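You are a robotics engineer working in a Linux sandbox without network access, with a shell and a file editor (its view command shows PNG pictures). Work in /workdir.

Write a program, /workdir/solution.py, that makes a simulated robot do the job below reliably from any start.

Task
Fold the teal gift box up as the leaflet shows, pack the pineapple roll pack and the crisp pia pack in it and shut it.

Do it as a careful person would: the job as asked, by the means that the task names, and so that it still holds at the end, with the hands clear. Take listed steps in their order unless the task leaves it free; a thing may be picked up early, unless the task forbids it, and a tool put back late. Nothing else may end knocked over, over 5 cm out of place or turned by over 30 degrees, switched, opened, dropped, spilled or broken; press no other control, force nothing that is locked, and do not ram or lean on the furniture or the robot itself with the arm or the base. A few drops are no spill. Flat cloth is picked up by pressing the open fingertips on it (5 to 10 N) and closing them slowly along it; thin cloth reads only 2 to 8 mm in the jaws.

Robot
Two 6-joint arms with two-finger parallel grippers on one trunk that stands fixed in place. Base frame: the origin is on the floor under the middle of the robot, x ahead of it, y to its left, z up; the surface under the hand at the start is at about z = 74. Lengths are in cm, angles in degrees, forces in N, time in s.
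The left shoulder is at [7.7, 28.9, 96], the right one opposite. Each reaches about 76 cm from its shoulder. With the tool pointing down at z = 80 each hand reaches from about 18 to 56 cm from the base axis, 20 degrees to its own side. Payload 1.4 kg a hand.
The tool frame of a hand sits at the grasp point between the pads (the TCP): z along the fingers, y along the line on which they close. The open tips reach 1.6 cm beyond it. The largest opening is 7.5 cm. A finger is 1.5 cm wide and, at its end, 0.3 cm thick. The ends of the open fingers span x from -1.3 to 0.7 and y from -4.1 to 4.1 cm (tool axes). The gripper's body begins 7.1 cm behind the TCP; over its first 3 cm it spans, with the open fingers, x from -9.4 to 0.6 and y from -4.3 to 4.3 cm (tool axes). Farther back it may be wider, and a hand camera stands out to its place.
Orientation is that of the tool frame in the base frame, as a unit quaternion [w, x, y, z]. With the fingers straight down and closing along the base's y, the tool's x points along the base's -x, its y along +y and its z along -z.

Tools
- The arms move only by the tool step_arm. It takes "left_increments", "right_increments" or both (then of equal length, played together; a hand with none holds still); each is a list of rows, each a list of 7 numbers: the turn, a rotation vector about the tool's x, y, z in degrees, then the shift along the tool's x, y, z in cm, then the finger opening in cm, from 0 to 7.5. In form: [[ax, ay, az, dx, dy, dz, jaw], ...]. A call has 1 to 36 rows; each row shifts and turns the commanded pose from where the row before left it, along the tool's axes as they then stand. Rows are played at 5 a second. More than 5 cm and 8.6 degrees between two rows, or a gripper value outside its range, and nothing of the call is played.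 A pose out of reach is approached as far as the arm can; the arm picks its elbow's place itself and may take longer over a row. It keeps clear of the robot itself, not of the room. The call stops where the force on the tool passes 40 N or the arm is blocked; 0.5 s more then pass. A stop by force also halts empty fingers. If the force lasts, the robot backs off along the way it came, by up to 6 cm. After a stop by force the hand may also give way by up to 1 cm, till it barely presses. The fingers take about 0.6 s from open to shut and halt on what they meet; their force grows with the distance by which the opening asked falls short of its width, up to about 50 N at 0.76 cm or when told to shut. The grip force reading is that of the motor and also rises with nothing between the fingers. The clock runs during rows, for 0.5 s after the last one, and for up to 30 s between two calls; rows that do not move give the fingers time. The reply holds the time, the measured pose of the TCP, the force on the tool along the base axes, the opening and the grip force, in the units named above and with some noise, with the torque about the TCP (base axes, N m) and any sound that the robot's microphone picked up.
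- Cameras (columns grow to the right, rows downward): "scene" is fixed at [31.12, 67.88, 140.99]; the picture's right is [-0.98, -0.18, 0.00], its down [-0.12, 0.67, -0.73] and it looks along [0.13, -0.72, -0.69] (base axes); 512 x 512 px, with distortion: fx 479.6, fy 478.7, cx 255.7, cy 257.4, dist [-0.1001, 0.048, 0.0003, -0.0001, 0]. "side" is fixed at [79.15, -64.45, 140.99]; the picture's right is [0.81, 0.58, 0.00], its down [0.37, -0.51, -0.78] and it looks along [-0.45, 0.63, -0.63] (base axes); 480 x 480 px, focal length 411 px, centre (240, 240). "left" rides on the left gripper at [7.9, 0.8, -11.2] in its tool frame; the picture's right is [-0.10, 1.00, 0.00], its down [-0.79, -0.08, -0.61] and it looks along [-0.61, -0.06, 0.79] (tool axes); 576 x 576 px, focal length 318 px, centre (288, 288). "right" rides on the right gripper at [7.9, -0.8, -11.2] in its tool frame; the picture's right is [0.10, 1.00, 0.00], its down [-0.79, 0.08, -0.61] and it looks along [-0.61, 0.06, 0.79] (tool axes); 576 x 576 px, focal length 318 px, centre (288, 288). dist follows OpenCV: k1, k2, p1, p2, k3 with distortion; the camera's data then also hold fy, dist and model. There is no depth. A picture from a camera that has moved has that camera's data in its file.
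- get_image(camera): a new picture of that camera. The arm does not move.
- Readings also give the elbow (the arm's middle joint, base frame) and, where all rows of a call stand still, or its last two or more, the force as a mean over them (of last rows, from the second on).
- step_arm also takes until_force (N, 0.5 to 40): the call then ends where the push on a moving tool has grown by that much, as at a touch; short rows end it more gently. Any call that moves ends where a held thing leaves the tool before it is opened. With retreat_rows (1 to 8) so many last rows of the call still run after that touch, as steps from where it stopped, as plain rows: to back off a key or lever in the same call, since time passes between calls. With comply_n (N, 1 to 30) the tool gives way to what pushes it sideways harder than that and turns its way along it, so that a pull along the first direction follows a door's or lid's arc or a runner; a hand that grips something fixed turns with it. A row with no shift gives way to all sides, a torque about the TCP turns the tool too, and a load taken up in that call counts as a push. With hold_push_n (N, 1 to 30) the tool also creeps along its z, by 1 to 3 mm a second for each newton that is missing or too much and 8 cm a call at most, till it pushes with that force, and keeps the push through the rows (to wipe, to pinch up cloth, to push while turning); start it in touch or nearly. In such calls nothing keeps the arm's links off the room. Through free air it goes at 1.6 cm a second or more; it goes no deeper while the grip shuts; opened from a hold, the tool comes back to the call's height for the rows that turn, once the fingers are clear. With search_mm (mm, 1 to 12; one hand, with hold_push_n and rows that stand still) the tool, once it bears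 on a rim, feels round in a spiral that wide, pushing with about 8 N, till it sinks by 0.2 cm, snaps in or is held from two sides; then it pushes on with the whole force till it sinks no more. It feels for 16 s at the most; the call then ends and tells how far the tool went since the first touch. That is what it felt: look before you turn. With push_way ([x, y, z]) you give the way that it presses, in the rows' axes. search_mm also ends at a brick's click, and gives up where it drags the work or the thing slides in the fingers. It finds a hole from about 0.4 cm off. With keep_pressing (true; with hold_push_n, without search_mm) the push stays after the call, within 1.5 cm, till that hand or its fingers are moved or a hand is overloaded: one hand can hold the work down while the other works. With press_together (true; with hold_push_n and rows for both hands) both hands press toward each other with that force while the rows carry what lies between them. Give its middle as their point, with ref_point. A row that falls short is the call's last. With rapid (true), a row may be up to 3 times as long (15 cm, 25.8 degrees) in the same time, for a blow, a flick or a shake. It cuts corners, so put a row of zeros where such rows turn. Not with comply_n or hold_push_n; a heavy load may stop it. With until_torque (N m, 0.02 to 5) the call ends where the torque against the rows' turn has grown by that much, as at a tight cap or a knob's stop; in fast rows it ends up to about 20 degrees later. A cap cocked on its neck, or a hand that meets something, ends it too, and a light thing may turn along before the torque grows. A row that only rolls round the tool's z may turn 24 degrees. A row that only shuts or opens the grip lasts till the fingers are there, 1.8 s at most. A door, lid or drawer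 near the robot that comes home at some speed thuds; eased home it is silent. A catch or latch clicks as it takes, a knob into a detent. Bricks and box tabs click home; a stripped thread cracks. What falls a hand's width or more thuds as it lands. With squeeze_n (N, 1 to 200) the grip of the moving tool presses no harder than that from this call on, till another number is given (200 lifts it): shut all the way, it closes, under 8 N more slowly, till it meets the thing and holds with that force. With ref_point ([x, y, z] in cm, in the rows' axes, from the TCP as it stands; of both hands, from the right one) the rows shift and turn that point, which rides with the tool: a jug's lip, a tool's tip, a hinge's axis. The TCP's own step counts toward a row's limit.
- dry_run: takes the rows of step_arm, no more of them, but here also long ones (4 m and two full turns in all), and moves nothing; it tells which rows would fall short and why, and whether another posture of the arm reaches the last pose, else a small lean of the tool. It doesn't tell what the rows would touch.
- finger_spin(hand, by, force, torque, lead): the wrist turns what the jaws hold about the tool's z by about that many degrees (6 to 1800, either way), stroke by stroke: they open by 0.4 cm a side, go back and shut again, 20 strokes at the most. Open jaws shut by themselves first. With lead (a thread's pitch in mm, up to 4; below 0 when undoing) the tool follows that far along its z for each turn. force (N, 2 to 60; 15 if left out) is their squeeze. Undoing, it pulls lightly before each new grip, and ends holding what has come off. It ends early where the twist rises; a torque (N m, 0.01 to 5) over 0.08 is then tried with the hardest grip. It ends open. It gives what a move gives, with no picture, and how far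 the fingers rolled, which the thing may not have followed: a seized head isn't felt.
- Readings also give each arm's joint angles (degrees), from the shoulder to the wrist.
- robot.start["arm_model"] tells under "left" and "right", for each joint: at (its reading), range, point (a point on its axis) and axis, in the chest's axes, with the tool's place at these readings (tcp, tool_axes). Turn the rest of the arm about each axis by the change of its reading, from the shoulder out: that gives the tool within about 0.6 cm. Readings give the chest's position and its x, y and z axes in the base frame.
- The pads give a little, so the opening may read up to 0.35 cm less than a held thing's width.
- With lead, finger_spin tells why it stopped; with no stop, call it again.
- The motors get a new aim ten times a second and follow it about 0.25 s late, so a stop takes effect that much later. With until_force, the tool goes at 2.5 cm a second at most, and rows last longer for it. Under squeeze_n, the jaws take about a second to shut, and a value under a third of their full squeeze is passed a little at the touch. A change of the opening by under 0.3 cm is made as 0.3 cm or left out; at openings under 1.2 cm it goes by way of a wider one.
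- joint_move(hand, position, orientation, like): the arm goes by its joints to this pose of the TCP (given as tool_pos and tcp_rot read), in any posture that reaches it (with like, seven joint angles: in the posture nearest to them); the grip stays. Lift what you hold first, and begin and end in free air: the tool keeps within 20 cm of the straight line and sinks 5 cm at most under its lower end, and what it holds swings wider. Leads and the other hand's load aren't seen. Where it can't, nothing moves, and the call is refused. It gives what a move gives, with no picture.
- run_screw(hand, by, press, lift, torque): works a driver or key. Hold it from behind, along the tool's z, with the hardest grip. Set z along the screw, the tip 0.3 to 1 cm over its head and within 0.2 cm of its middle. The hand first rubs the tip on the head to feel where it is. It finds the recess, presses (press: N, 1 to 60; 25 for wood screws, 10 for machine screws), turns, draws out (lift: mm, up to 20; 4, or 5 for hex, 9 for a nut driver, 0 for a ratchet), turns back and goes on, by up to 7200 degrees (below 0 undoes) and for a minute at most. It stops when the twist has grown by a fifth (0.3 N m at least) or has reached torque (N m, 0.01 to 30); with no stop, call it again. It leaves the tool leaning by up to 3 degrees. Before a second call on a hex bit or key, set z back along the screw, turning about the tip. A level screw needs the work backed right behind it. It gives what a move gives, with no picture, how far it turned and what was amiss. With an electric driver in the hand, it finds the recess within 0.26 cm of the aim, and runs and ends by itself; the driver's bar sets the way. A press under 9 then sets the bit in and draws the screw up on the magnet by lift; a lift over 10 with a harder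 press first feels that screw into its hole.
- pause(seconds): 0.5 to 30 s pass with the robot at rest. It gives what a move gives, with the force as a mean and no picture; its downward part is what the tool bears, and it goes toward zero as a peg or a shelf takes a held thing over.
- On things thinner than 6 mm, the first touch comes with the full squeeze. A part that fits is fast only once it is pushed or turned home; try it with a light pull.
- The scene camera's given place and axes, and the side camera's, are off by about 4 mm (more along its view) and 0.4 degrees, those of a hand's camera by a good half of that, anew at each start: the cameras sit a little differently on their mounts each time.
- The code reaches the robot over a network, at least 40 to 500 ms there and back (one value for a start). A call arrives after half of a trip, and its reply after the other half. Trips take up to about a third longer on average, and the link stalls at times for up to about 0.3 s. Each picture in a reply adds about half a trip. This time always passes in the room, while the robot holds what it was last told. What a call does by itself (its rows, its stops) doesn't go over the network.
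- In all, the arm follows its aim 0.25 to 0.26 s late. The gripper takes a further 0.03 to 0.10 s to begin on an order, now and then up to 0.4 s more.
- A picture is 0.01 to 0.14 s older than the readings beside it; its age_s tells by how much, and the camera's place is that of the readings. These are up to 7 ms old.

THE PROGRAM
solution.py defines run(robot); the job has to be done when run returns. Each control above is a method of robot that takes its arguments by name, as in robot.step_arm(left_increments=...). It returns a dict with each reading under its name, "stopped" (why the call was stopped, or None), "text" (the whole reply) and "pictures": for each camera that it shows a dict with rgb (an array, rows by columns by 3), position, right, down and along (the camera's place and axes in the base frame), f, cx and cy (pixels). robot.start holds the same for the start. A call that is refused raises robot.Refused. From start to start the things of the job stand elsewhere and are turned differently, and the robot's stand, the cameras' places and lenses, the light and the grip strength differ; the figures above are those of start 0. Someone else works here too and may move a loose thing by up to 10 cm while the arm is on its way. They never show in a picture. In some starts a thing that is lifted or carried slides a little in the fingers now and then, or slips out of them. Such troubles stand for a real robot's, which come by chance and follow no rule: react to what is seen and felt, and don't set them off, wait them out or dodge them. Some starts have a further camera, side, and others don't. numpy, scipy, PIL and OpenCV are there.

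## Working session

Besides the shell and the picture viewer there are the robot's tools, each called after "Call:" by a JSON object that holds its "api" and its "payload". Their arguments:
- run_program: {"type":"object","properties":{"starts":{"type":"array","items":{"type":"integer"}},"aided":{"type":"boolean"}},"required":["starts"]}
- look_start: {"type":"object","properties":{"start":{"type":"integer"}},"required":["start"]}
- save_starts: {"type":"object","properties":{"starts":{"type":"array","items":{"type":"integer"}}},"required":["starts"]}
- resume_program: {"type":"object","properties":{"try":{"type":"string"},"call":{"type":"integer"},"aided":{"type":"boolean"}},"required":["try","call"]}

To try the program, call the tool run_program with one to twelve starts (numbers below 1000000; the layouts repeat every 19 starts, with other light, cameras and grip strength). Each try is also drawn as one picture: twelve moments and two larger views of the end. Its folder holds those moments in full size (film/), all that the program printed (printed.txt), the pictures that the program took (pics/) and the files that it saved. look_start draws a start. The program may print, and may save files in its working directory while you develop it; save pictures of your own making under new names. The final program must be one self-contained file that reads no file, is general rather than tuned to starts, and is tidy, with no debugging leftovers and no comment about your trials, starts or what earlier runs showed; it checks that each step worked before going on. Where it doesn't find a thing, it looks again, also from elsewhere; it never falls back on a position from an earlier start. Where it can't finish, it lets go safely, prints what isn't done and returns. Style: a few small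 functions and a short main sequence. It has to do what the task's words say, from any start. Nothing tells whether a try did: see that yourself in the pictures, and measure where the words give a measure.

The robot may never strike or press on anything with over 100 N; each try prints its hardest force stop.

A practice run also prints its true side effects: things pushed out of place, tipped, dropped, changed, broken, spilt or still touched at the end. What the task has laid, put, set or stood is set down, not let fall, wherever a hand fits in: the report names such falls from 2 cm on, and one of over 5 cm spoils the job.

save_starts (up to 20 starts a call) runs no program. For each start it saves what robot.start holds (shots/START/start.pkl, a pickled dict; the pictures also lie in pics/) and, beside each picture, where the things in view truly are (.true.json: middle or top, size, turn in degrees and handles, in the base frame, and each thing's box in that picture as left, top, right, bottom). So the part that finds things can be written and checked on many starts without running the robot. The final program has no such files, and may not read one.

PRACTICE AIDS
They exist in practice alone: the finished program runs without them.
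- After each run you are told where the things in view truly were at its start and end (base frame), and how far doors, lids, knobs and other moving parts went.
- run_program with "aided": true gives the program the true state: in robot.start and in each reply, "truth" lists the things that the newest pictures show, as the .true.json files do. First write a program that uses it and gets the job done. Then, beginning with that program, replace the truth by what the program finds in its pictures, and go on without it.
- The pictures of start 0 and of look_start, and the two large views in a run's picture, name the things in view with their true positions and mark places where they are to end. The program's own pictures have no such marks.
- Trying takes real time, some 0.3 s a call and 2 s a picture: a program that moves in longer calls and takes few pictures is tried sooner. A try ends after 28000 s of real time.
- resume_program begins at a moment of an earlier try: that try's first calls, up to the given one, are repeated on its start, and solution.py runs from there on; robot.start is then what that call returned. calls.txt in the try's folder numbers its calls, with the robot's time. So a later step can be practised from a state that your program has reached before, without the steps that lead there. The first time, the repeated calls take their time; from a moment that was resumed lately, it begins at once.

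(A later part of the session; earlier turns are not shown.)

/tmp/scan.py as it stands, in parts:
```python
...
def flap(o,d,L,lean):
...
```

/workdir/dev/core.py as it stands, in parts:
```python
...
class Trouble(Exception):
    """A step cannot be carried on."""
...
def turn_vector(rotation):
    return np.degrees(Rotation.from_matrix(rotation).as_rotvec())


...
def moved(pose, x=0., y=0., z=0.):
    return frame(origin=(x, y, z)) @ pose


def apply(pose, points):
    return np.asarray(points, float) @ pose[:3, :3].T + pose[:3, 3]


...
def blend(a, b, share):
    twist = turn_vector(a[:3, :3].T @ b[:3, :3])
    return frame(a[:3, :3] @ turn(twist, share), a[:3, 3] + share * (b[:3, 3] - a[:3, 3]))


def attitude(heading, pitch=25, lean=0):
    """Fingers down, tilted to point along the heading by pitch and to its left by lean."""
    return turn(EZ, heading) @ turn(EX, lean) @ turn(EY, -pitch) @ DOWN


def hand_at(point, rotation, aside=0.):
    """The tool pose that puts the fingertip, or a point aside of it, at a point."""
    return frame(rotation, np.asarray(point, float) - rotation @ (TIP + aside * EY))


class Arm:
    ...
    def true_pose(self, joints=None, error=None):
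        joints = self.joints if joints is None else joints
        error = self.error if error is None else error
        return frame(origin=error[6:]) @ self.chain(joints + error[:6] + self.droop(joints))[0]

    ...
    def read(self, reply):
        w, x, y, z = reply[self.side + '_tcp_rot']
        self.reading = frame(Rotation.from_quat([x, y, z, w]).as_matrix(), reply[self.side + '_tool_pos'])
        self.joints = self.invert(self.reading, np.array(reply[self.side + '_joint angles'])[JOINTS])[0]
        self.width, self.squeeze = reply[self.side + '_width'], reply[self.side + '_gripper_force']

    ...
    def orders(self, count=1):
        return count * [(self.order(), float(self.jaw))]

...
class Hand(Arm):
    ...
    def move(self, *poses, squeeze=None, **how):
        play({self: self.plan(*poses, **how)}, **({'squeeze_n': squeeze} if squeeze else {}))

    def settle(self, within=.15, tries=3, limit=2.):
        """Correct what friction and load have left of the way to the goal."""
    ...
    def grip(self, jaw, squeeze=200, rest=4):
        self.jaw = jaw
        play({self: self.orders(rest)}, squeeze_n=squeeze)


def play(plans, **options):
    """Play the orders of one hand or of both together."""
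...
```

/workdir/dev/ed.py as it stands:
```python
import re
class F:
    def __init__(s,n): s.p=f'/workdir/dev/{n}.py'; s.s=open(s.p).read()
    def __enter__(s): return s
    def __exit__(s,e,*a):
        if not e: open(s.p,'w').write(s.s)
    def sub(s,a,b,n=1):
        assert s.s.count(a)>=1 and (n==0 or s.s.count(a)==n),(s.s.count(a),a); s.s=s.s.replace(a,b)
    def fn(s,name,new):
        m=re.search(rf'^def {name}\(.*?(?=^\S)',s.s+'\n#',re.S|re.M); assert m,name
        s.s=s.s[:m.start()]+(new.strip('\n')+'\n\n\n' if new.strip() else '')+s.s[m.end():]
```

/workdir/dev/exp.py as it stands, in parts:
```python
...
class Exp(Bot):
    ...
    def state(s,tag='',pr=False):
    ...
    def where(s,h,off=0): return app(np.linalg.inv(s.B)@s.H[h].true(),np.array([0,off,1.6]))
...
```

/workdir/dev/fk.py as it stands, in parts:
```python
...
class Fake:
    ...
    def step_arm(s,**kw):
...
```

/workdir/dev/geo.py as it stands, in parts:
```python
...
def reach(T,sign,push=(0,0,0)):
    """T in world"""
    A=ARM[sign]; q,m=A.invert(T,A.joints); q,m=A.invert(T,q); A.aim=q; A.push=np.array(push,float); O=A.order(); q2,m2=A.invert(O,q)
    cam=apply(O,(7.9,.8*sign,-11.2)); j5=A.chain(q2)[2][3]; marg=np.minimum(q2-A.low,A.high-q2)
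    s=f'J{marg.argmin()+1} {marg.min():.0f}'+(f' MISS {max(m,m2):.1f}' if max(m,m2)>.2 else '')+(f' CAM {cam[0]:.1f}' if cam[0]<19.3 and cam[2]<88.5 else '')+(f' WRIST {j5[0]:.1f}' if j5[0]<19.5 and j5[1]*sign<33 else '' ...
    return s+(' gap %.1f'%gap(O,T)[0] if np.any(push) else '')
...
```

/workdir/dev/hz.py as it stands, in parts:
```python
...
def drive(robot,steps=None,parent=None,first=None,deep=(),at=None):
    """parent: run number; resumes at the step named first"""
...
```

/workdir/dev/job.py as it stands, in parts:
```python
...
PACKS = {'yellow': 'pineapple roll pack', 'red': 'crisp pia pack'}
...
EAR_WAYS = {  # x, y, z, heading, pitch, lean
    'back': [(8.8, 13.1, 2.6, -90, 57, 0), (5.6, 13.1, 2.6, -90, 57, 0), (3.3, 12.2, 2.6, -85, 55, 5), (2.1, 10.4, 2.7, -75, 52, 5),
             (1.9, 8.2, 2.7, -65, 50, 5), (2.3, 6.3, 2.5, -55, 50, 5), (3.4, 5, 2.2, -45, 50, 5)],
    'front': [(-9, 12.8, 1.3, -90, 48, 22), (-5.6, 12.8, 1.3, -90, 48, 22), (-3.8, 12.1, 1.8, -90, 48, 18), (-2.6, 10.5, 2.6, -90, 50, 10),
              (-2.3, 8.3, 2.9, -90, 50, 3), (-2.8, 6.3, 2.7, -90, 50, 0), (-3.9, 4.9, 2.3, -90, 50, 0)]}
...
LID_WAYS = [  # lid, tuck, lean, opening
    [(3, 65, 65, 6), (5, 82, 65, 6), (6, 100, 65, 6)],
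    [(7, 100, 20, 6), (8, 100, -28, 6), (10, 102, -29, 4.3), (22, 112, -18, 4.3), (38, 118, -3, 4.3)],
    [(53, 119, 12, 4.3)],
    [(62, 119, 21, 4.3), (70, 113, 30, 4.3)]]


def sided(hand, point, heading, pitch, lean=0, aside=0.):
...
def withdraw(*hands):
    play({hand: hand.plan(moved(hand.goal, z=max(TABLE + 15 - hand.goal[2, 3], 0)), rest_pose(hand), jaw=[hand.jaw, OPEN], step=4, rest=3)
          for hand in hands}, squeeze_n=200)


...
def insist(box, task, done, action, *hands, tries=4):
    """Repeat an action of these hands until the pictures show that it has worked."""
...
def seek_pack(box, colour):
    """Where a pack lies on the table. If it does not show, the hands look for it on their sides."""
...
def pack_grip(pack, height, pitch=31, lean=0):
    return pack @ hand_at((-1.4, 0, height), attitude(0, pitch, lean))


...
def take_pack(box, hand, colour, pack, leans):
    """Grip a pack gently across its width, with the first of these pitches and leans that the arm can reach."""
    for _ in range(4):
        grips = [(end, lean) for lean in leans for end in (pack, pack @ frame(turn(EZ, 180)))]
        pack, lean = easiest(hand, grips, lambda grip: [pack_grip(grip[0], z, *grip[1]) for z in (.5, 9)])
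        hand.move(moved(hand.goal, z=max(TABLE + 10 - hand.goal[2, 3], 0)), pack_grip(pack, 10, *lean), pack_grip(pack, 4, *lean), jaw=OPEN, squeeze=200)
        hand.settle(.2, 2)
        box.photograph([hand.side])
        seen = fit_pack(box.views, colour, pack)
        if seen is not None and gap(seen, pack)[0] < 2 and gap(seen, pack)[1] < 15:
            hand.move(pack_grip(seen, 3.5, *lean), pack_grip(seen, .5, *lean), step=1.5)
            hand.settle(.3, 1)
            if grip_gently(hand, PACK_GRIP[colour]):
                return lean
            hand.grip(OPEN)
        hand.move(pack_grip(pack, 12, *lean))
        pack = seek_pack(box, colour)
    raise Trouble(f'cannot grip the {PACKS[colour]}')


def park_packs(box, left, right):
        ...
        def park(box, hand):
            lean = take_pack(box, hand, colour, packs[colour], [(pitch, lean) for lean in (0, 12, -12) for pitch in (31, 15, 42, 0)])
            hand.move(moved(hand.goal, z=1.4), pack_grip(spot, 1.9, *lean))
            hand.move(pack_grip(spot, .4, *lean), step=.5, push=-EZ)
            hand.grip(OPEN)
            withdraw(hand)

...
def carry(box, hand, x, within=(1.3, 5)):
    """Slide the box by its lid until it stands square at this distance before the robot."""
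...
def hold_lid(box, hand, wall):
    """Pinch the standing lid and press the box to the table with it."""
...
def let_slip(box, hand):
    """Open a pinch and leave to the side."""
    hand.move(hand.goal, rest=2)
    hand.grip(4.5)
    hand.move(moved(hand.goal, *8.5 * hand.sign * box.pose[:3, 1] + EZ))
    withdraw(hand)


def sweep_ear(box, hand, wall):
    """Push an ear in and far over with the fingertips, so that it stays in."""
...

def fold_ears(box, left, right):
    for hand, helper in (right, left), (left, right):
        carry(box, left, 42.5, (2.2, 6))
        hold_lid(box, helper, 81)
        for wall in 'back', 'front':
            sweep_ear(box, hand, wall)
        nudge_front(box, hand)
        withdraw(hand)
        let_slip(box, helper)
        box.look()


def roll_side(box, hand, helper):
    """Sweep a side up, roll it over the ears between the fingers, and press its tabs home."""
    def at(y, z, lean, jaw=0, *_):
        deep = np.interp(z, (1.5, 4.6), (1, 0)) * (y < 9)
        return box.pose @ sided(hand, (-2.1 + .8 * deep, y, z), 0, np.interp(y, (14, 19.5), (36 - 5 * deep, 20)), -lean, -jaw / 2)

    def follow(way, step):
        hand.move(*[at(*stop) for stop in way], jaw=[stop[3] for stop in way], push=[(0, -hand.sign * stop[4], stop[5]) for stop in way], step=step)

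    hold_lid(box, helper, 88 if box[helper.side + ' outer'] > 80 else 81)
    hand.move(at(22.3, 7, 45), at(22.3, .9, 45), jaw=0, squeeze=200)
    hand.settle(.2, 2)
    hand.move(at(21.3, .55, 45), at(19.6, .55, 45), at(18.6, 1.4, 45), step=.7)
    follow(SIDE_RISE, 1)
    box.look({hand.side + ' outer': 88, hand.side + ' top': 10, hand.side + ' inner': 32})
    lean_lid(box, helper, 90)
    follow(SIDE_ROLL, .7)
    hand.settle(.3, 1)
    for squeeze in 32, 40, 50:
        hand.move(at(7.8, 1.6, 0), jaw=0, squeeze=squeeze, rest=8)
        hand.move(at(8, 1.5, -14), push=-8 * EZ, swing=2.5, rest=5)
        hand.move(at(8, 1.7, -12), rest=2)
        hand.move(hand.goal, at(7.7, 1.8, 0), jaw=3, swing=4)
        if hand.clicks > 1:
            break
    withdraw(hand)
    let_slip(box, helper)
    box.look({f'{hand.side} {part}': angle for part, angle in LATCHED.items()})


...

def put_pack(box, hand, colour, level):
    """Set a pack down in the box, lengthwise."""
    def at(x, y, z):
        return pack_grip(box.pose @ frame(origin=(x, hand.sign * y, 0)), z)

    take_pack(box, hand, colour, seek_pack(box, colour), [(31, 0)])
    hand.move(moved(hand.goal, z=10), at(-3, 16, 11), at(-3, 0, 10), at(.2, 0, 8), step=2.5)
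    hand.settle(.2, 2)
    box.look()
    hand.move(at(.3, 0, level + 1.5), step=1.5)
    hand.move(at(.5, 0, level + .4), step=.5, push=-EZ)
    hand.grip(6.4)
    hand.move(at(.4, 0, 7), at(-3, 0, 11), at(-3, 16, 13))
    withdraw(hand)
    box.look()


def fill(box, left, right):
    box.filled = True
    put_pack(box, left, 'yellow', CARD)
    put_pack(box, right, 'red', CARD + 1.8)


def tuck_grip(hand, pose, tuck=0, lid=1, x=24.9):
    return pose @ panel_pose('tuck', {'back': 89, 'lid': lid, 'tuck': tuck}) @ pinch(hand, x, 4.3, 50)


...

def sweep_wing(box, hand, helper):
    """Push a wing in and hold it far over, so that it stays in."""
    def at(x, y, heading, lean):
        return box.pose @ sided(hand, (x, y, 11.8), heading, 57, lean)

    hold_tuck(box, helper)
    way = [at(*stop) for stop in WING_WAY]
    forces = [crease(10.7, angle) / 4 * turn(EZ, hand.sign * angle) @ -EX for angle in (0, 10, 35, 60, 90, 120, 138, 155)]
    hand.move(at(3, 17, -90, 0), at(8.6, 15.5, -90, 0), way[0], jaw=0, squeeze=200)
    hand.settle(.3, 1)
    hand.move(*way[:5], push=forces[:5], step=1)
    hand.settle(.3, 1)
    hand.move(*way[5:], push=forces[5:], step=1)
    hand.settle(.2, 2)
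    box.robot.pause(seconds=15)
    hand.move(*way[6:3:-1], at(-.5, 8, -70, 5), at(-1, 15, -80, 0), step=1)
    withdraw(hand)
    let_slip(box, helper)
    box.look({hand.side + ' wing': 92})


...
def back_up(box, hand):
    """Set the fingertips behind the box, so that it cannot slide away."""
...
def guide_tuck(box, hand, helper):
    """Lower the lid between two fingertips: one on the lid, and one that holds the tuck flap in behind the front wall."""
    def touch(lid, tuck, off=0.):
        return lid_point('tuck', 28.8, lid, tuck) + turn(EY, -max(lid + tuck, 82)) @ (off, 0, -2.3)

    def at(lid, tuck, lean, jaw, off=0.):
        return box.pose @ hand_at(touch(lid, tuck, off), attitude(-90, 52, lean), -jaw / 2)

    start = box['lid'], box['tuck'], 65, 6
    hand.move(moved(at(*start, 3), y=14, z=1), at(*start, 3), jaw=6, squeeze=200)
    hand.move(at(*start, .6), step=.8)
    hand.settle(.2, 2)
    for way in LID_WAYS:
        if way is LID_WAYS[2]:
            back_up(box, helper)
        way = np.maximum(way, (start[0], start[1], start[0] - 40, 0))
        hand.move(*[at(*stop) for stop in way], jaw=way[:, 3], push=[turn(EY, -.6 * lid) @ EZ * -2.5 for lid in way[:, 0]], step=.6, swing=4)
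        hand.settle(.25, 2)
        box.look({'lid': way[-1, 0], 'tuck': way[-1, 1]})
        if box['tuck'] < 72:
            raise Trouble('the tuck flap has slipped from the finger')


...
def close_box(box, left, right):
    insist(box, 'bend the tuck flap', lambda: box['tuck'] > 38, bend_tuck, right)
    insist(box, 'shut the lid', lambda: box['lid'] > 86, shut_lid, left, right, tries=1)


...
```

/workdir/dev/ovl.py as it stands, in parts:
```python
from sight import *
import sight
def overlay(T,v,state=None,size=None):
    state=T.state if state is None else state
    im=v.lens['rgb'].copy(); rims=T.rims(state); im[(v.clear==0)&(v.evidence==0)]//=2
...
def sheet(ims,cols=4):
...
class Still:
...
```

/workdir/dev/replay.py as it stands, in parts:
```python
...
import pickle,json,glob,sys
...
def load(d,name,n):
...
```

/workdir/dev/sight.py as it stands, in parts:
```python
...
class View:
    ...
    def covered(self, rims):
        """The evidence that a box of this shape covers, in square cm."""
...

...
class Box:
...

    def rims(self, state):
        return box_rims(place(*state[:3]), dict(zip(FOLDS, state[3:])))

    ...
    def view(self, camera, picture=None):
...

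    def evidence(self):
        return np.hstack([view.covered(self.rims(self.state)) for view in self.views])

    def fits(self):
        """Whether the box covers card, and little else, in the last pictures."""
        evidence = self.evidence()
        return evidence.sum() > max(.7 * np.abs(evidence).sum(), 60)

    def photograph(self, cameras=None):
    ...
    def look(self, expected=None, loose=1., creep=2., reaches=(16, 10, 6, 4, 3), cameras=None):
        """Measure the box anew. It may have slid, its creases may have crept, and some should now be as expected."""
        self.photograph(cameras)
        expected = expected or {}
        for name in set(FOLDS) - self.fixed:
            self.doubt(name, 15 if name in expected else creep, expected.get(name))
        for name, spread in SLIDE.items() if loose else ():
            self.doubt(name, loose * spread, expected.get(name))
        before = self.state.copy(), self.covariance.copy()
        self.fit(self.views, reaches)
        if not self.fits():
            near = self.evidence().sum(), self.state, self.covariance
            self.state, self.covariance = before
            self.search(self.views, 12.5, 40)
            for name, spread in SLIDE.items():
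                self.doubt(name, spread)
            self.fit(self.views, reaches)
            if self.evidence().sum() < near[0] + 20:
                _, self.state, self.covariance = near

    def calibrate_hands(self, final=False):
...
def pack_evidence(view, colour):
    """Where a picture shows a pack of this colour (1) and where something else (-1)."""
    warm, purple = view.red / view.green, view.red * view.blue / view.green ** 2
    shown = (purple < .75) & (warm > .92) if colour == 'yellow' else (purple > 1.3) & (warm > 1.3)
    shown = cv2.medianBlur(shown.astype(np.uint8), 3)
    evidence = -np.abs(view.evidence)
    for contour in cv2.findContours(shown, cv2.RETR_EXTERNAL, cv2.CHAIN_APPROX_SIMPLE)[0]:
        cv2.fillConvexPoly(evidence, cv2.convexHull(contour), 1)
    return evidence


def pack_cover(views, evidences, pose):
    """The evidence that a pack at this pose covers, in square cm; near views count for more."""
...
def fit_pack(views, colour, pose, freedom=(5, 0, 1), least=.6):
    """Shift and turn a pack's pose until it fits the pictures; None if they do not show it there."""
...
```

```bash
cd /workdir && cat > /tmp/e.py <<'E'
from ed import *
with F('sight') as f:
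    f.sub('''    def evidence(self):
        return np.hstack([view.covered(self.rims(self.state)) for view in self.views])

    def fits(self):
        """Whether the box covers card, and little else, in the last pictures."""
        evidence = self.evidence()
        return evidence.sum() > max(.7 * np.abs(evidence).sum(), 60)
''','''    def cover(self, state):
        rims = self.rims(state)
        return sum(view.covered(rims).sum() for view in self.views)

    def fits(self):
        """Whether the box covers card, and little else, in the last pictures."""
        evidence = np.hstack([view.covered(self.rims(self.state)) for view in self.views])
        return evidence.sum() > max(.7 * np.abs(evidence).sum(), 60)
''')
    f.sub('''        expected = expected or {}
''','''        expected, last = expected or {}, self.state.copy()
''')
    f.sub('''        before = self.state.copy(), self.covariance.copy()
        self.fit(self.views, reaches)
        if not self.fits():
            near = self.evidence().sum(), self.state, self.covariance
            self.state, self.covariance = before
''','''        guess, covariance = self.state.copy(), self.covariance.copy()
        self.fit(self.views, reaches)
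        undone = (last - self.state) * [name in expected and name in FOLDS for name in self.names]
        sprung = max(self.state + np.outer((.35, .65, 1), undone), key=self.cover)
        if self.cover(sprung) > self.cover(self.state) + 15:
            guess = np.where(undone, sprung, guess)
            self.state, self.covariance = guess.copy(), covariance.copy()
            self.fit(self.views, reaches)
        if not self.fits():
            near = self.state, self.covariance
            self.state, self.covariance = guess, covariance
''')
    f.sub('''            if self.evidence().sum() < near[0] + 20:
                _, self.state, self.covariance = near
''','''            if self.cover(self.state) < self.cover(near[0]) + 20:
                self.state, self.covariance = near
''')
    f.sub('''    """Where a picture shows a pack of this colour (1) and where something else (-1)."""''','''    """Where a picture shows a pack of this colour (1), card that may hide it (a little under 0), or something else (-1)."""''')
    f.sub("evidence = -np.abs(view.evidence)","evidence = np.minimum(view.evidence, -.4 * view.evidence)")
with F('job') as f:
    f.sub('''    """Grip a pack gently across its width, with the first of these pitches and leans that the arm can reach."""''','''    """Grip a pack across its width, at the first pitch and lean that the arm reaches. Gives the tool's pose on the pack."""''')
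    f.sub("                return lean\n","                return hand_at(apply(np.linalg.inv(seen), hand.tip()) * (1, 0, 1), attitude(0, *lean))\n")
    f.sub('''            lean = take_pack(box, hand, colour, packs[colour], [(pitch, lean) for lean in (0, 12, -12) for pitch in (31, 15, 42, 0)])
            hand.move(moved(hand.goal, z=1.4), pack_grip(spot, 1.9, *lean))
            hand.move(pack_grip(spot, .4, *lean), step=.5, push=-EZ)
''','''            grasp = take_pack(box, hand, colour, packs[colour], [(pitch, lean) for lean in (0, 12, -12) for pitch in (31, 15, 42, 0)])
            hand.move(moved(hand.goal, z=1.4), moved(spot @ grasp, z=1.4))
            hand.move(moved(spot @ grasp, z=-.1), step=.5, push=-EZ)
''')
    f.fn('put_pack','''def put_pack(box, colour, level):
    """Set a pack down in the box, lengthwise and against the back wall, which leaves room for the tuck flap."""
    def at(x, y, z):
        return box.pose @ moved(grasp, x, hand.sign * y, z)

    pack = seek_pack(box, colour)
    hand = box.hands['left' if pack[1, 3] > box['y'] else 'right']
    grasp = take_pack(box, hand, colour, pack, [(31, 0), (24, 0)])
    if not box.holds(hand.goal):
        hand.move(moved(hand.goal, z=2), at(-2, 18, 3), at(-2, 16, 8.5), at(-2, 4, 8.5), step=2.5, rest=0)
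    hand.move(at(0, 0, 7.6), step=2.5)
    hand.settle(.2, 2)
    box.look()
    held = fit_pack(box.views, colour, hand.true_pose() @ np.linalg.inv(grasp), freedom=[0])
    if held is not None:
        grasp = blend(grasp, np.linalg.inv(held) @ hand.true_pose(), .6)
    elif hand.squeeze < .6:
        raise Trouble(f'the {PACKS[colour]} has slipped out of the fingers')
    hand.move(at(.1, 0, 7.2), at(.1, 0, level + 1.3), step=1)
    hand.move(at(.8, 0, level + .3), at(.8, 0, level - .1), step=.4, push=[EX, EX - EZ])
    hand.settle(.4, 1)
    hand.grip(6.4)
    hand.move(at(.4, 0, 7), at(-3, 0, 11), at(-3, 16, 13))
    withdraw(hand)
    box.look()
''')
    f.fn('fill','''def fill(box, left, right):
    def packed():
        pack = fit_pack(box.views, colour, moved(box.pose, z=level), least=.3)
        return pack is not None and gap(pack, moved(box.pose, z=level))[0] < 2.6

    box.filled = True
    for colour, level in zip(PACKS, (CARD, CARD + 1.8)):
        insist(box, f'put the {PACKS[colour]} in', packed, lambda box, *hands: put_pack(box, colour, level), left, right)
''')
    f.fn('fold_ears','''def fold_ears(box, left, right):
    def open_ears():
        return [wall for wall in EAR_WAYS if box[f'{hand.side} {wall} ear'] < 62]

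    def sweep(box, hand, helper):
        carry(box, left, 42.5, (2.2, 6))
        hold_lid(box, helper, 81)
        for wall in open_ears():
            sweep_ear(box, hand, wall)
        withdraw(hand)
        let_slip(box, helper)
        box.look()

    for hand, helper in (right, left), (left, right):
        insist(box, f'fold the {hand.side} ears in', lambda: not open_ears(), sweep, hand, helper, tries=3)
''')
    f.sub('''    hand.move(at(22.3, 7, 45), at(22.3, .9, 45), jaw=0, squeeze=200)
''','''    insist(box, 'push the front wall upright', lambda: box['front'] > 83, nudge_front, hand, tries=3)
    hand.move(moved(at(22.3, 9, 45), x=-3), at(22.3, 5, 45), at(22.3, .9, 45), jaw=0, squeeze=200)
''')
    f.sub('''        sweep_wing(box, hand, helper)
''','''        insist(box, f'fold the {hand.side} wing in', lambda: box[hand.side + ' wing'] > 83, sweep_wing, hand, helper, tries=3)
''')
    f.sub('''    start = box['lid'], box['tuck'], 65, 6
''','''    ways = LID_WAYS if box['lid'] < 25 else [HALF_SHUT_WAY, *LID_WAYS[2:]]
    start = box['lid'], box['tuck'], ways[0][0][2], 6
''')
    f.sub('''    for way in LID_WAYS:
        if way is LID_WAYS[2]:
            back_up(box, helper)
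''','''    for way in ways:
        if way[0][0] > 40 and helper.jaw:
            back_up(box, helper)
''')
    f.sub('''(70, 113, 30, 4.3)]]
''','''(70, 113, 30, 4.3)]]
HALF_SHUT_WAY = [(46, 66, 20, 6), (51, 82, 20, 6), (52, 100, 20, 6), (53, 110, 18, 4.3)]
''')
    f.sub("shut_lid, left, right, tries=1)","shut_lid, left, right)")
with F('sight') as f:
    f.sub('''    def rims(self, state):''','''    def holds(self, pose):
        """Whether a place lies over the box's base."""
        return (np.abs(np.linalg.inv(self.pose) @ pose)[:2, 3] < (6, 8)).all()

    def rims(self, state):''')
E
dev/py /tmp/e.py && cat > /tmp/t.py <<'E'
from replay import *
def show(p,b): q=np.linalg.inv(b)@p; return np.r_[q[:3,3],turn_vector(q[:3,:3])].round(1)
for pre,pic in ('pre529',580),('pre558',609),('pre587',638):
    box,_=load('097_start14',pre,pic); box.fixed=set(); box.filled=True; box.photograph()
    for V in box.views,box.views[:3]:
      for c,l in ('yellow',.3),('red',2.1):
        p=fit_pack(V,c,moved(box.pose,z=l),least=.3)
        if p is None: print(pre,c,None); continue
        cv=pack_cover(V,[pack_evidence(v,c) for v in V],p); print(pre,c,show(p,box.pose),round(cv.sum(),1),round(cv.sum()/abs(cv).sum(),2))
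E
ls runs/097_start14/pre5*; dev/py /tmp/t.py; sed -n '/== fold_sides/,$p' runs/095_start14/log.txt | grep '^#' | cut -c1-200
```

```text
runs/097_start14/pre529.pkl
runs/097_start14/pre549.pkl
runs/097_start14/pre558.pkl
runs/097_start14/pre578.pkl
runs/097_start14/pre587.pkl
runs/097_start14/pre596.pkl
pre529 yellow None
pre529 red None
pre529 yellow None
pre529 red None
pre558 yellow [0.3 0.2 0.3 0.  0.  0. ] 23.0 0.55
pre558 red None
pre558 yellow [ 0.8  0.4  0.3  0.   0.  -6.5] 18.9 0.56
pre558 red None
pre587 yellow None
pre587 red [ 0.2 -0.8  2.1  0.   0.   0. ] 38.7 0.88
pre587 yellow None
pre587 red [ 0.4 -1.   2.1  0.   0.  -2.8] 32.7 0.91
#387 hold_lid>lean_lid:359 [40.7  0.3  5.3] d[-0.6  0.3  0.3] q0.85 F=90. B=81. LFe=81 RFe=80/84 LBe=83/88 RBe=84/88 LI=15 RI=14. LW=13.
#394 fold_sides>roll_side:434 [40.8  0.1  5.2] d[-0.5  0.2  0.2] q0.86 F=90/87 B=80. LFe=81/90 RFe=80 LBe=83/90 RBe=85/88 LO=92. LT=28?/13 LI=26?/41 RI=14 LW=13.
#399 roll_side>lean_lid:359 [40.7  0.   5.2] d[-0.7  0.1  0.2] q0.86 F=90/87 B=89. LFe=81/90 RFe=80 LBe=83/90 RBe=85/88 LO=92. LT=27/13 LI=25/41 RI=14 LW=13.
#417 fold_sides>roll_side:447 [40.7 -0.1  4.6] d[-0.7  0.2  0.6] q0.84 F=90 B=87 LFe=90?/84 RFe=80/84 LBe=90?. RBe=85/88 LO=56/52 LT=79?/38 LI=107?/75 RI=14. LW=13.
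```

```bash
cd /workdir && cat > solution.py <<'E'
import sys; sys.path.insert(0,'/workdir/dev')
import hz
from job import *
def prep(box,L,R):
    for H in L,R:
        r=box.robot.step_arm(**{H.side+'_increments':[[0,0,0,0,0,-.6,H.jaw],[0,0,0,0,0,.6,H.jaw]]*4},until_force=.5)
        print(r['stopped'],gap(H.sent,H.reading))
        for h in L,R: h.read(r); h.sent=h.reading
        play({h:h.orders() for h in (L,R)})
    box.look({'lid':40,'tuck':65})
def run(robot): hz.drive(robot,[prep,close_box],'100',at=706,deep=('shut_lid:','guide_tuck:'))
E
dev/py dev/fk.py 14 3 | grep -v '{}$' | tail
```

```text
(no output)
```

Call:
{"api": "resume_program", "payload": {"try": "100_start14", "call": 705, "aided": true}}

```text
start 14: the program ran to its end; ended at 1241 s after 196 calls; force stops 0; side effects: none; picture: runs/104_start14/film.png
truly, at the start (base frame, cm): teal gift box middle [43.9, 5.6, 74.1], turned -108.0 degrees; pineapple roll pack middle [61.5, 30.3, 74.9], turned -22.0 degrees; teal gift box inside top [44.3, 5.5, 74.3], turned -108.0 degrees; crisp pia pack middle [43.2, -22.9, 74.9], turned 22.0 degrees; teal gift box right front ear middle [32.2, -1.7, 74.1], turned to -0.0 degrees (shut 90.0, open 0.0); teal gift box right inner wall middle [38.2, -11.6, 74.1], turned to 0.0 degrees (shut 90.0, open 0.0); teal gift box right wall top middle [39.3, -8.4, 74.1], turned to 0.0 degrees (shut 90.0, open 0.0); teal gift box right outer wall middle [40.3, -5.2, 74.1], turned to -0.0 degrees (shut 90.0, open 0.0); teal gift box front wall middle [35.4, 8.4, 74.1], turned to 0.0 degrees (shut 90.0, open 0.0); teal gift box right back ear middle [49.0, -7.2, 74.1], turned to 0.0 degrees (shut 90.0, open 0.0); teal gift box back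 wall middle [52.4, 2.8, 74.1], turned to -0.0 degrees (shut 90.0, open 0.0); teal gift box left front ear middle [38.8, 18.5, 74.1], turned to -0.0 degrees (shut 90.0, open 0.0); teal gift box right lid wing middle [57.9, -8.9, 74.1], turned to 0.0 degrees (shut 90.0, open 0.0); teal gift box left outer wall middle [47.5, 16.5, 74.1], turned to -0.0 degrees (shut 90.0, open 0.0); teal gift box left inner wall middle [49.5, 22.9, 74.1], turned to 0.0 degrees (shut 90.0, open 0.0); teal gift box lid middle [60.8, 0.1, 74.1], turned to -0.0 degrees (shut 90.0, open 0.0)
truly, at the end (base frame, cm): teal gift box middle [46.2, 3.7, 74.1], turned -119.0 degrees; pineapple roll pack middle [46.0, 3.9, 75.2], turned -23.0 degrees; crisp pia pack middle [46.1, 3.1, 77.0], turned -21.0 degrees; teal gift box tuck flap middle [41.0, 6.6, 86.0], turned to 58.2 degrees (shut 90.0, open 0.0); teal gift box left lid wing middle [49.4, 10.0, 81.9], turned to 94.2 degrees (shut 90.0, open 0.0); teal gift box left wall top middle [50.1, 10.7, 80.3], turned to 81.2 degrees (shut 90.0, open 0.0); teal gift box front wall middle [41.1, 6.5, 77.2], turned to 90.6 degrees (shut 90.0, open 0.0); teal gift box lid middle [47.2, 3.1, 83.6], turned to 52.7 degrees (shut 90.0, open 0.0); teal gift box right lid wing middle [42.6, -2.4, 81.9], turned to 94.4 degrees (shut 90.0, open 0.0); teal gift box right wall top middle [42.4, -3.4, 80.3], turned to 80.5 degrees (shut 90.0, open 0.0); teal gift box left outer wall middle [50.2, 11.0, 77.2], turned to 89.6 degrees (shut 90.0, open 0.0); teal gift box right outer wall middle [42.2, -3.6, 77.2], turned to 89.6 degrees (shut 90.0, open 0.0); teal gift box right inner wall middle [42.5, -3.0, 77.4], turned to 98.7 degrees (shut 90.0, open 0.0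); teal gift box back wall middle [51.3, 0.9, 77.2], turned to 91.2 degrees (shut 90.0, open 0.0)
truly, parts that move: teal gift box right front ear turns from 90 (shut) to 0 (open) degrees: -0 at the start, -0 to 89.5 on the way, 89.5 at the end; teal gift box right inner wall turns from 90 (shut) to 0 (open) degrees: 0 at the start, 0 to 98.9 on the way, 98.7 at the end; teal gift box right wall top turns from 90 (shut) to 0 (open) degrees: 0 at the start, 0 to 80.5 on the way, 80.5 at the end; teal gift box right outer wall turns from 90 (shut) to 0 (open) degrees: -0 at the start, -0 to 89.6 on the way, 89.6 at the end; teal gift box front wall turns from 90 (shut) to 0 (open) degrees: 0 at the start, 0 to 90.8 on the way, 90.6 at the end; teal gift box right back ear turns from 90 (shut) to 0 (open) degrees: 0 at the start, 0 to 0 on the way, 0 at the end; teal gift box back wall turns from 90 (shut) to 0 (open) degrees: -0 at the start, -0 to 91.3 on the way, 91.2 at the end; teal gift box left front ear turns from 90 (shut) to 0 (open) degrees: -0 at the start, -0 to 89.5 on the way, 89.5 at the end
stopped in row 2 (left hand): the force on the tool changed by as much as was asked; the commanded pose now lies on the row's line, as far along as the tool got (np.float64(0.5361356856462459), np.float64(0.6909248698179622))
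stopped in row 5 (right hand): the force on the tool changed by as much as was asked; the commanded pose now lies on the row's line, as far along as the tool got (np.float64(0.34412294018049416), np.float64(0.5433992265487614))
Trouble while trying to shut the lid: the tuck flap has slipped from the finger
Trouble while trying to shut the lid: the tuck flap has slipped from the finger
STOP in close_box could not shut the lid
```

```bash
cd /workdir && dev/ld 104 14 706 810 | sed -E 's/shut_lid>|close_box>|guide_tuck>//; s/LW=[0-9./]+ RW=[0-9./]+//' | cut -c1-140
```

```text
706 prep:6 L at [-9.6 24.3 23.4] err [-0.2 0.2 0.4] w 7.50/0
! #706 prep:6 stopped in row 2 (left hand): the force on the tool changed by as much as was asked; the commanded pose now lies on the row's 
707 prep:9 L at [-9.5 24.3 23.1] err [-0.1 0.2 0.1] w 7.50/0
708 prep:6 R at [-12.6 -26.3 23] err [-0.2 -0.4 0] w 7.50/0
! #708 prep:6 stopped in row 5 (right hand): the force on the tool changed by as much as was asked; the commanded pose now lies on the row's
709 prep:9 L at [-9.5 24.3 23.1] err [-0.1 0.2 0.1] w 7.50/0
#710 prep:10 [43.4 1.7 4.8] d[-0.6 0.3 -0.2] q0.74 lid=38  tk=63.
== close_box after call 713 t=1039.6
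714 guide_tuck:595 L at [-2.4 0 18.8] err [-0.5 0 -0.1] w 6.00/0 @[44 1.4 5 0] F=90 B=91 LO=90 LT=81 LI=98 RO=90 RT=80 RI=99 lid=36  tk=63
716 guide_tuck:596 L at [-1.4 0.1 16.8] err [0.1 0.1 0.2] w 6.00/0 @[44 1.4 5 0] 
718 guide_tuck:597 L at [-1.4 0.1 16.6] err [0.1 0.1 0] w 6.00/0 @[44 1.4 5 0] 
720 back_up:580 R at [9.3 -1.8 4.3] err [0.3 0.2 0.8] w 0.00/44
721 back_up:581 R at [6.5 -2.5 2.9] err [0.2 -0.5 -0.6] w 0.00/43
722 back_up:582 R at [6.3 -2 3.5] err [0 0 0] w 0.00/43
723 guide_tuck:602 L at [-2.8 0.2 10.6] err [-0.4 0.2 -0.4] w 4.28/1 @[44.2 1.6 2 0] lid=70
725 guide_tuck:603 L at [-2.6 0.1 10.8] err [-0.3 0 -0.2] w 4.28/0 @[44.2 1.6 2 0] 
727 guide_tuck:603 L at [-2.3 0 11] err [0.1 0 0] w 4.28/0 @[44.2 1.6 2 0] lid=68
#729 guide_tuck:604 [43.9 1.9 1.3] d[-0.6 0.2 0.3] q0.74 lid=71  tk=111?/63
733 guide_tuck:602 L at [-2.3 0 10.5] err [-0.4 0 -0.1] w 4.29/0 @[45 1.9 -1 0] LFe=90 lid=70
735 guide_tuck:603 L at [-2.3 0.2 10.2] err [-0.4 0.2 -0.4] w 4.29/1 @[45 1.9 -1 0] 
737 guide_tuck:603 L at [-2.1 0.1 10.4] err [-0.3 0.1 -0.2] w 4.29/2 @[45.1 1.9 -1 0] 
#739 guide_tuck:604 [44.6 2.2 0] d[-0.5 0.3 1] q0.71 lid=73/70  tk=120?/63
743 guide_tuck:602 L at [-3.7 -0.3 7.8] err [-0.6 -0.3 -0.4] w 4.28/0 @[45.3 2.1 -2 0] lid=85 tk=55
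745 guide_tuck:603 L at [-3.6 -0.1 8] err [-0.5 -0.1 -0.2] w 4.28/1 @[45.3 2.1 -2 0] 
747 guide_tuck:603 L at [-3.3 0.3 8] err [-0.2 0.3 -0.2] w 4.29/1 @[45.7 2.2 -4 0] 
#749 guide_tuck:604 [45.2 2.5 -3.5] d[-0.5 0.3 0.5] q0.78 lid=89/86  tk=114?/55
753 shut_lid:618 L at [-4.2 0.7 6.9] err [-0.4 0.7 -0.9] w 5.19/0 @[45.6 2.3 -6 0] lid=83
#755 shut_lid:619 [45 2.5 -6.4] d[-0.6 0.2 0.6] q0.81 lid=83  tk=56.
759 shut_lid:624 L at [-3.5 -0.1 14.4] err [0.1 0.1 -0.4] w 5.19/0 @[45.4 2.3 -7 0] lid=53 tk=56
761 shut_lid:625 R at [9.4 -16 8.7] err [0.7 -0.7 0.2] w 0.00/43 @[45.3 2.3 -7 0] 
#764 shut_lid:627 [44.7 2.5 -6.5] d[-0.6 0.2 0.5] q0.67 lid=55  tk=55.
768 guide_tuck:595 L at [-4.9 -0.1 15.8] err [-0.2 -0.1 0] w 5.99/0 @[45.3 2.3 -7 0] 
770 guide_tuck:596 L at [-3.8 0.1 13.6] err [0.1 0.1 0] w 5.99/0 @[45.3 2.3 -7 0] 
772 back_up:580 R at [9.6 -1.9 4.2] err [0.6 0.1 0.7] w 0.00/42
773 back_up:581 R at [6.6 -2.2 2.8] err [0.3 -0.2 -0.7] w 0.00/42
774 back_up:582 R at [6.4 -2.2 3.4] err [0.1 -0.2 -0.1] w 0.00/42
775 guide_tuck:602 L at [-2.8 0.4 10.1] err [-0.2 0.5 -0.5] w 4.33/0 @[45.3 2.3 -7 0] lid=73
777 guide_tuck:603 L at [-2.7 0.1 10.4] err [-0.2 0.1 -0.2] w 4.33/0 @[45.3 2.3 -7 0] 
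779 guide_tuck:603 L at [-2.5 0.1 10.6] err [0 0.1 0.1] w 4.33/1 @[45.3 2.3 -7 0] lid=71
#781 guide_tuck:604 [45.2 2.7 -8.4] d[-0.5 0.3 0.6] q0.73 lid=74  tk=111?/57
785 guide_tuck:602 L at [-1.1 0.4 10.4] err [1 0.3 0.1] w 4.31/0 @[45.9 2.4 -10 0] lid=69
787 guide_tuck:603 L at [-1.8 0.2 10.3] err [0.2 0.2 -0.1] w 4.31/0 @[45.9 2.4 -10 0] lid=72
789 guide_tuck:603 L at [-2.1 0 10.2] err [-0.1 0 -0.1] w 4.31/0 @[45.9 2.4 -10 0] lid=73
#791 guide_tuck:604 [45.3 2.7 -9.4] d[-0.6 0.3 0.6] q0.72 lid=75  tk=119?/57
795 guide_tuck:602 L at [-2.8 0.4 8.2] err [0.4 0.3 0] w 4.31/0 @[45.9 2.4 -10 0] lid=86 tk=55
797 guide_tuck:603 L at [-2.9 0.2 8.2] err [0.3 0.2 0] w 4.31/0 @[45.9 2.4 -10 0] 
799 guide_tuck:603 L at [-2.9 0.1 8.2] err [0.2 0.1 0] w 4.31/0 @[45.9 2.4 -10 0] 
#801 guide_tuck:604 [45.4 2.8 -9.3] d[-0.5 0.4 0.7] q0.80 lid=88  tk=113?/55
805 shut_lid:618 L at [-4.2 0.5 7] err [-0.3 0.6 -0.7] w 5.21/0 @[45.9 2.4 -10 0] lid=81
#807 shut_lid:619 [45.3 2.7 -9.6] d[-0.6 0.3 0.4] q0.83 lid=83  tk=54.
```

```bash
cd /workdir
cat > /tmp/e.py <<'E'
from ed import *
with F('job') as f:
    f.sub('''    ways = LID_WAYS if box['lid'] < 25 else [HALF_SHUT_WAY, *LID_WAYS[2:]]
    start = box['lid'], box['tuck'], ways[0][0][2], 6
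''','''    start = box['lid'], box['tuck'], 65, 6
''')
    f.sub('''    for way in ways:
        if way[0][0] > 40 and helper.jaw:
''','''    for way in LID_WAYS:
        if way is LID_WAYS[2]:
''')
    f.sub('''HALF_SHUT_WAY = [(46, 66, 20, 6), (51, 82, 20, 6), (52, 100, 20, 6), (53, 110, 18, 4.3)]
''','')
    f.sub("shut_lid, left, right)","shut_lid, left, right, tries=1)")
E
dev/py /tmp/e.py; cat > solution.py <<'E'
import sys; sys.path.insert(0,'/workdir/dev')
import hz
def run(robot): hz.drive(robot,deep=('guide_tuck:',))
E
nproc
```

```text
2
```

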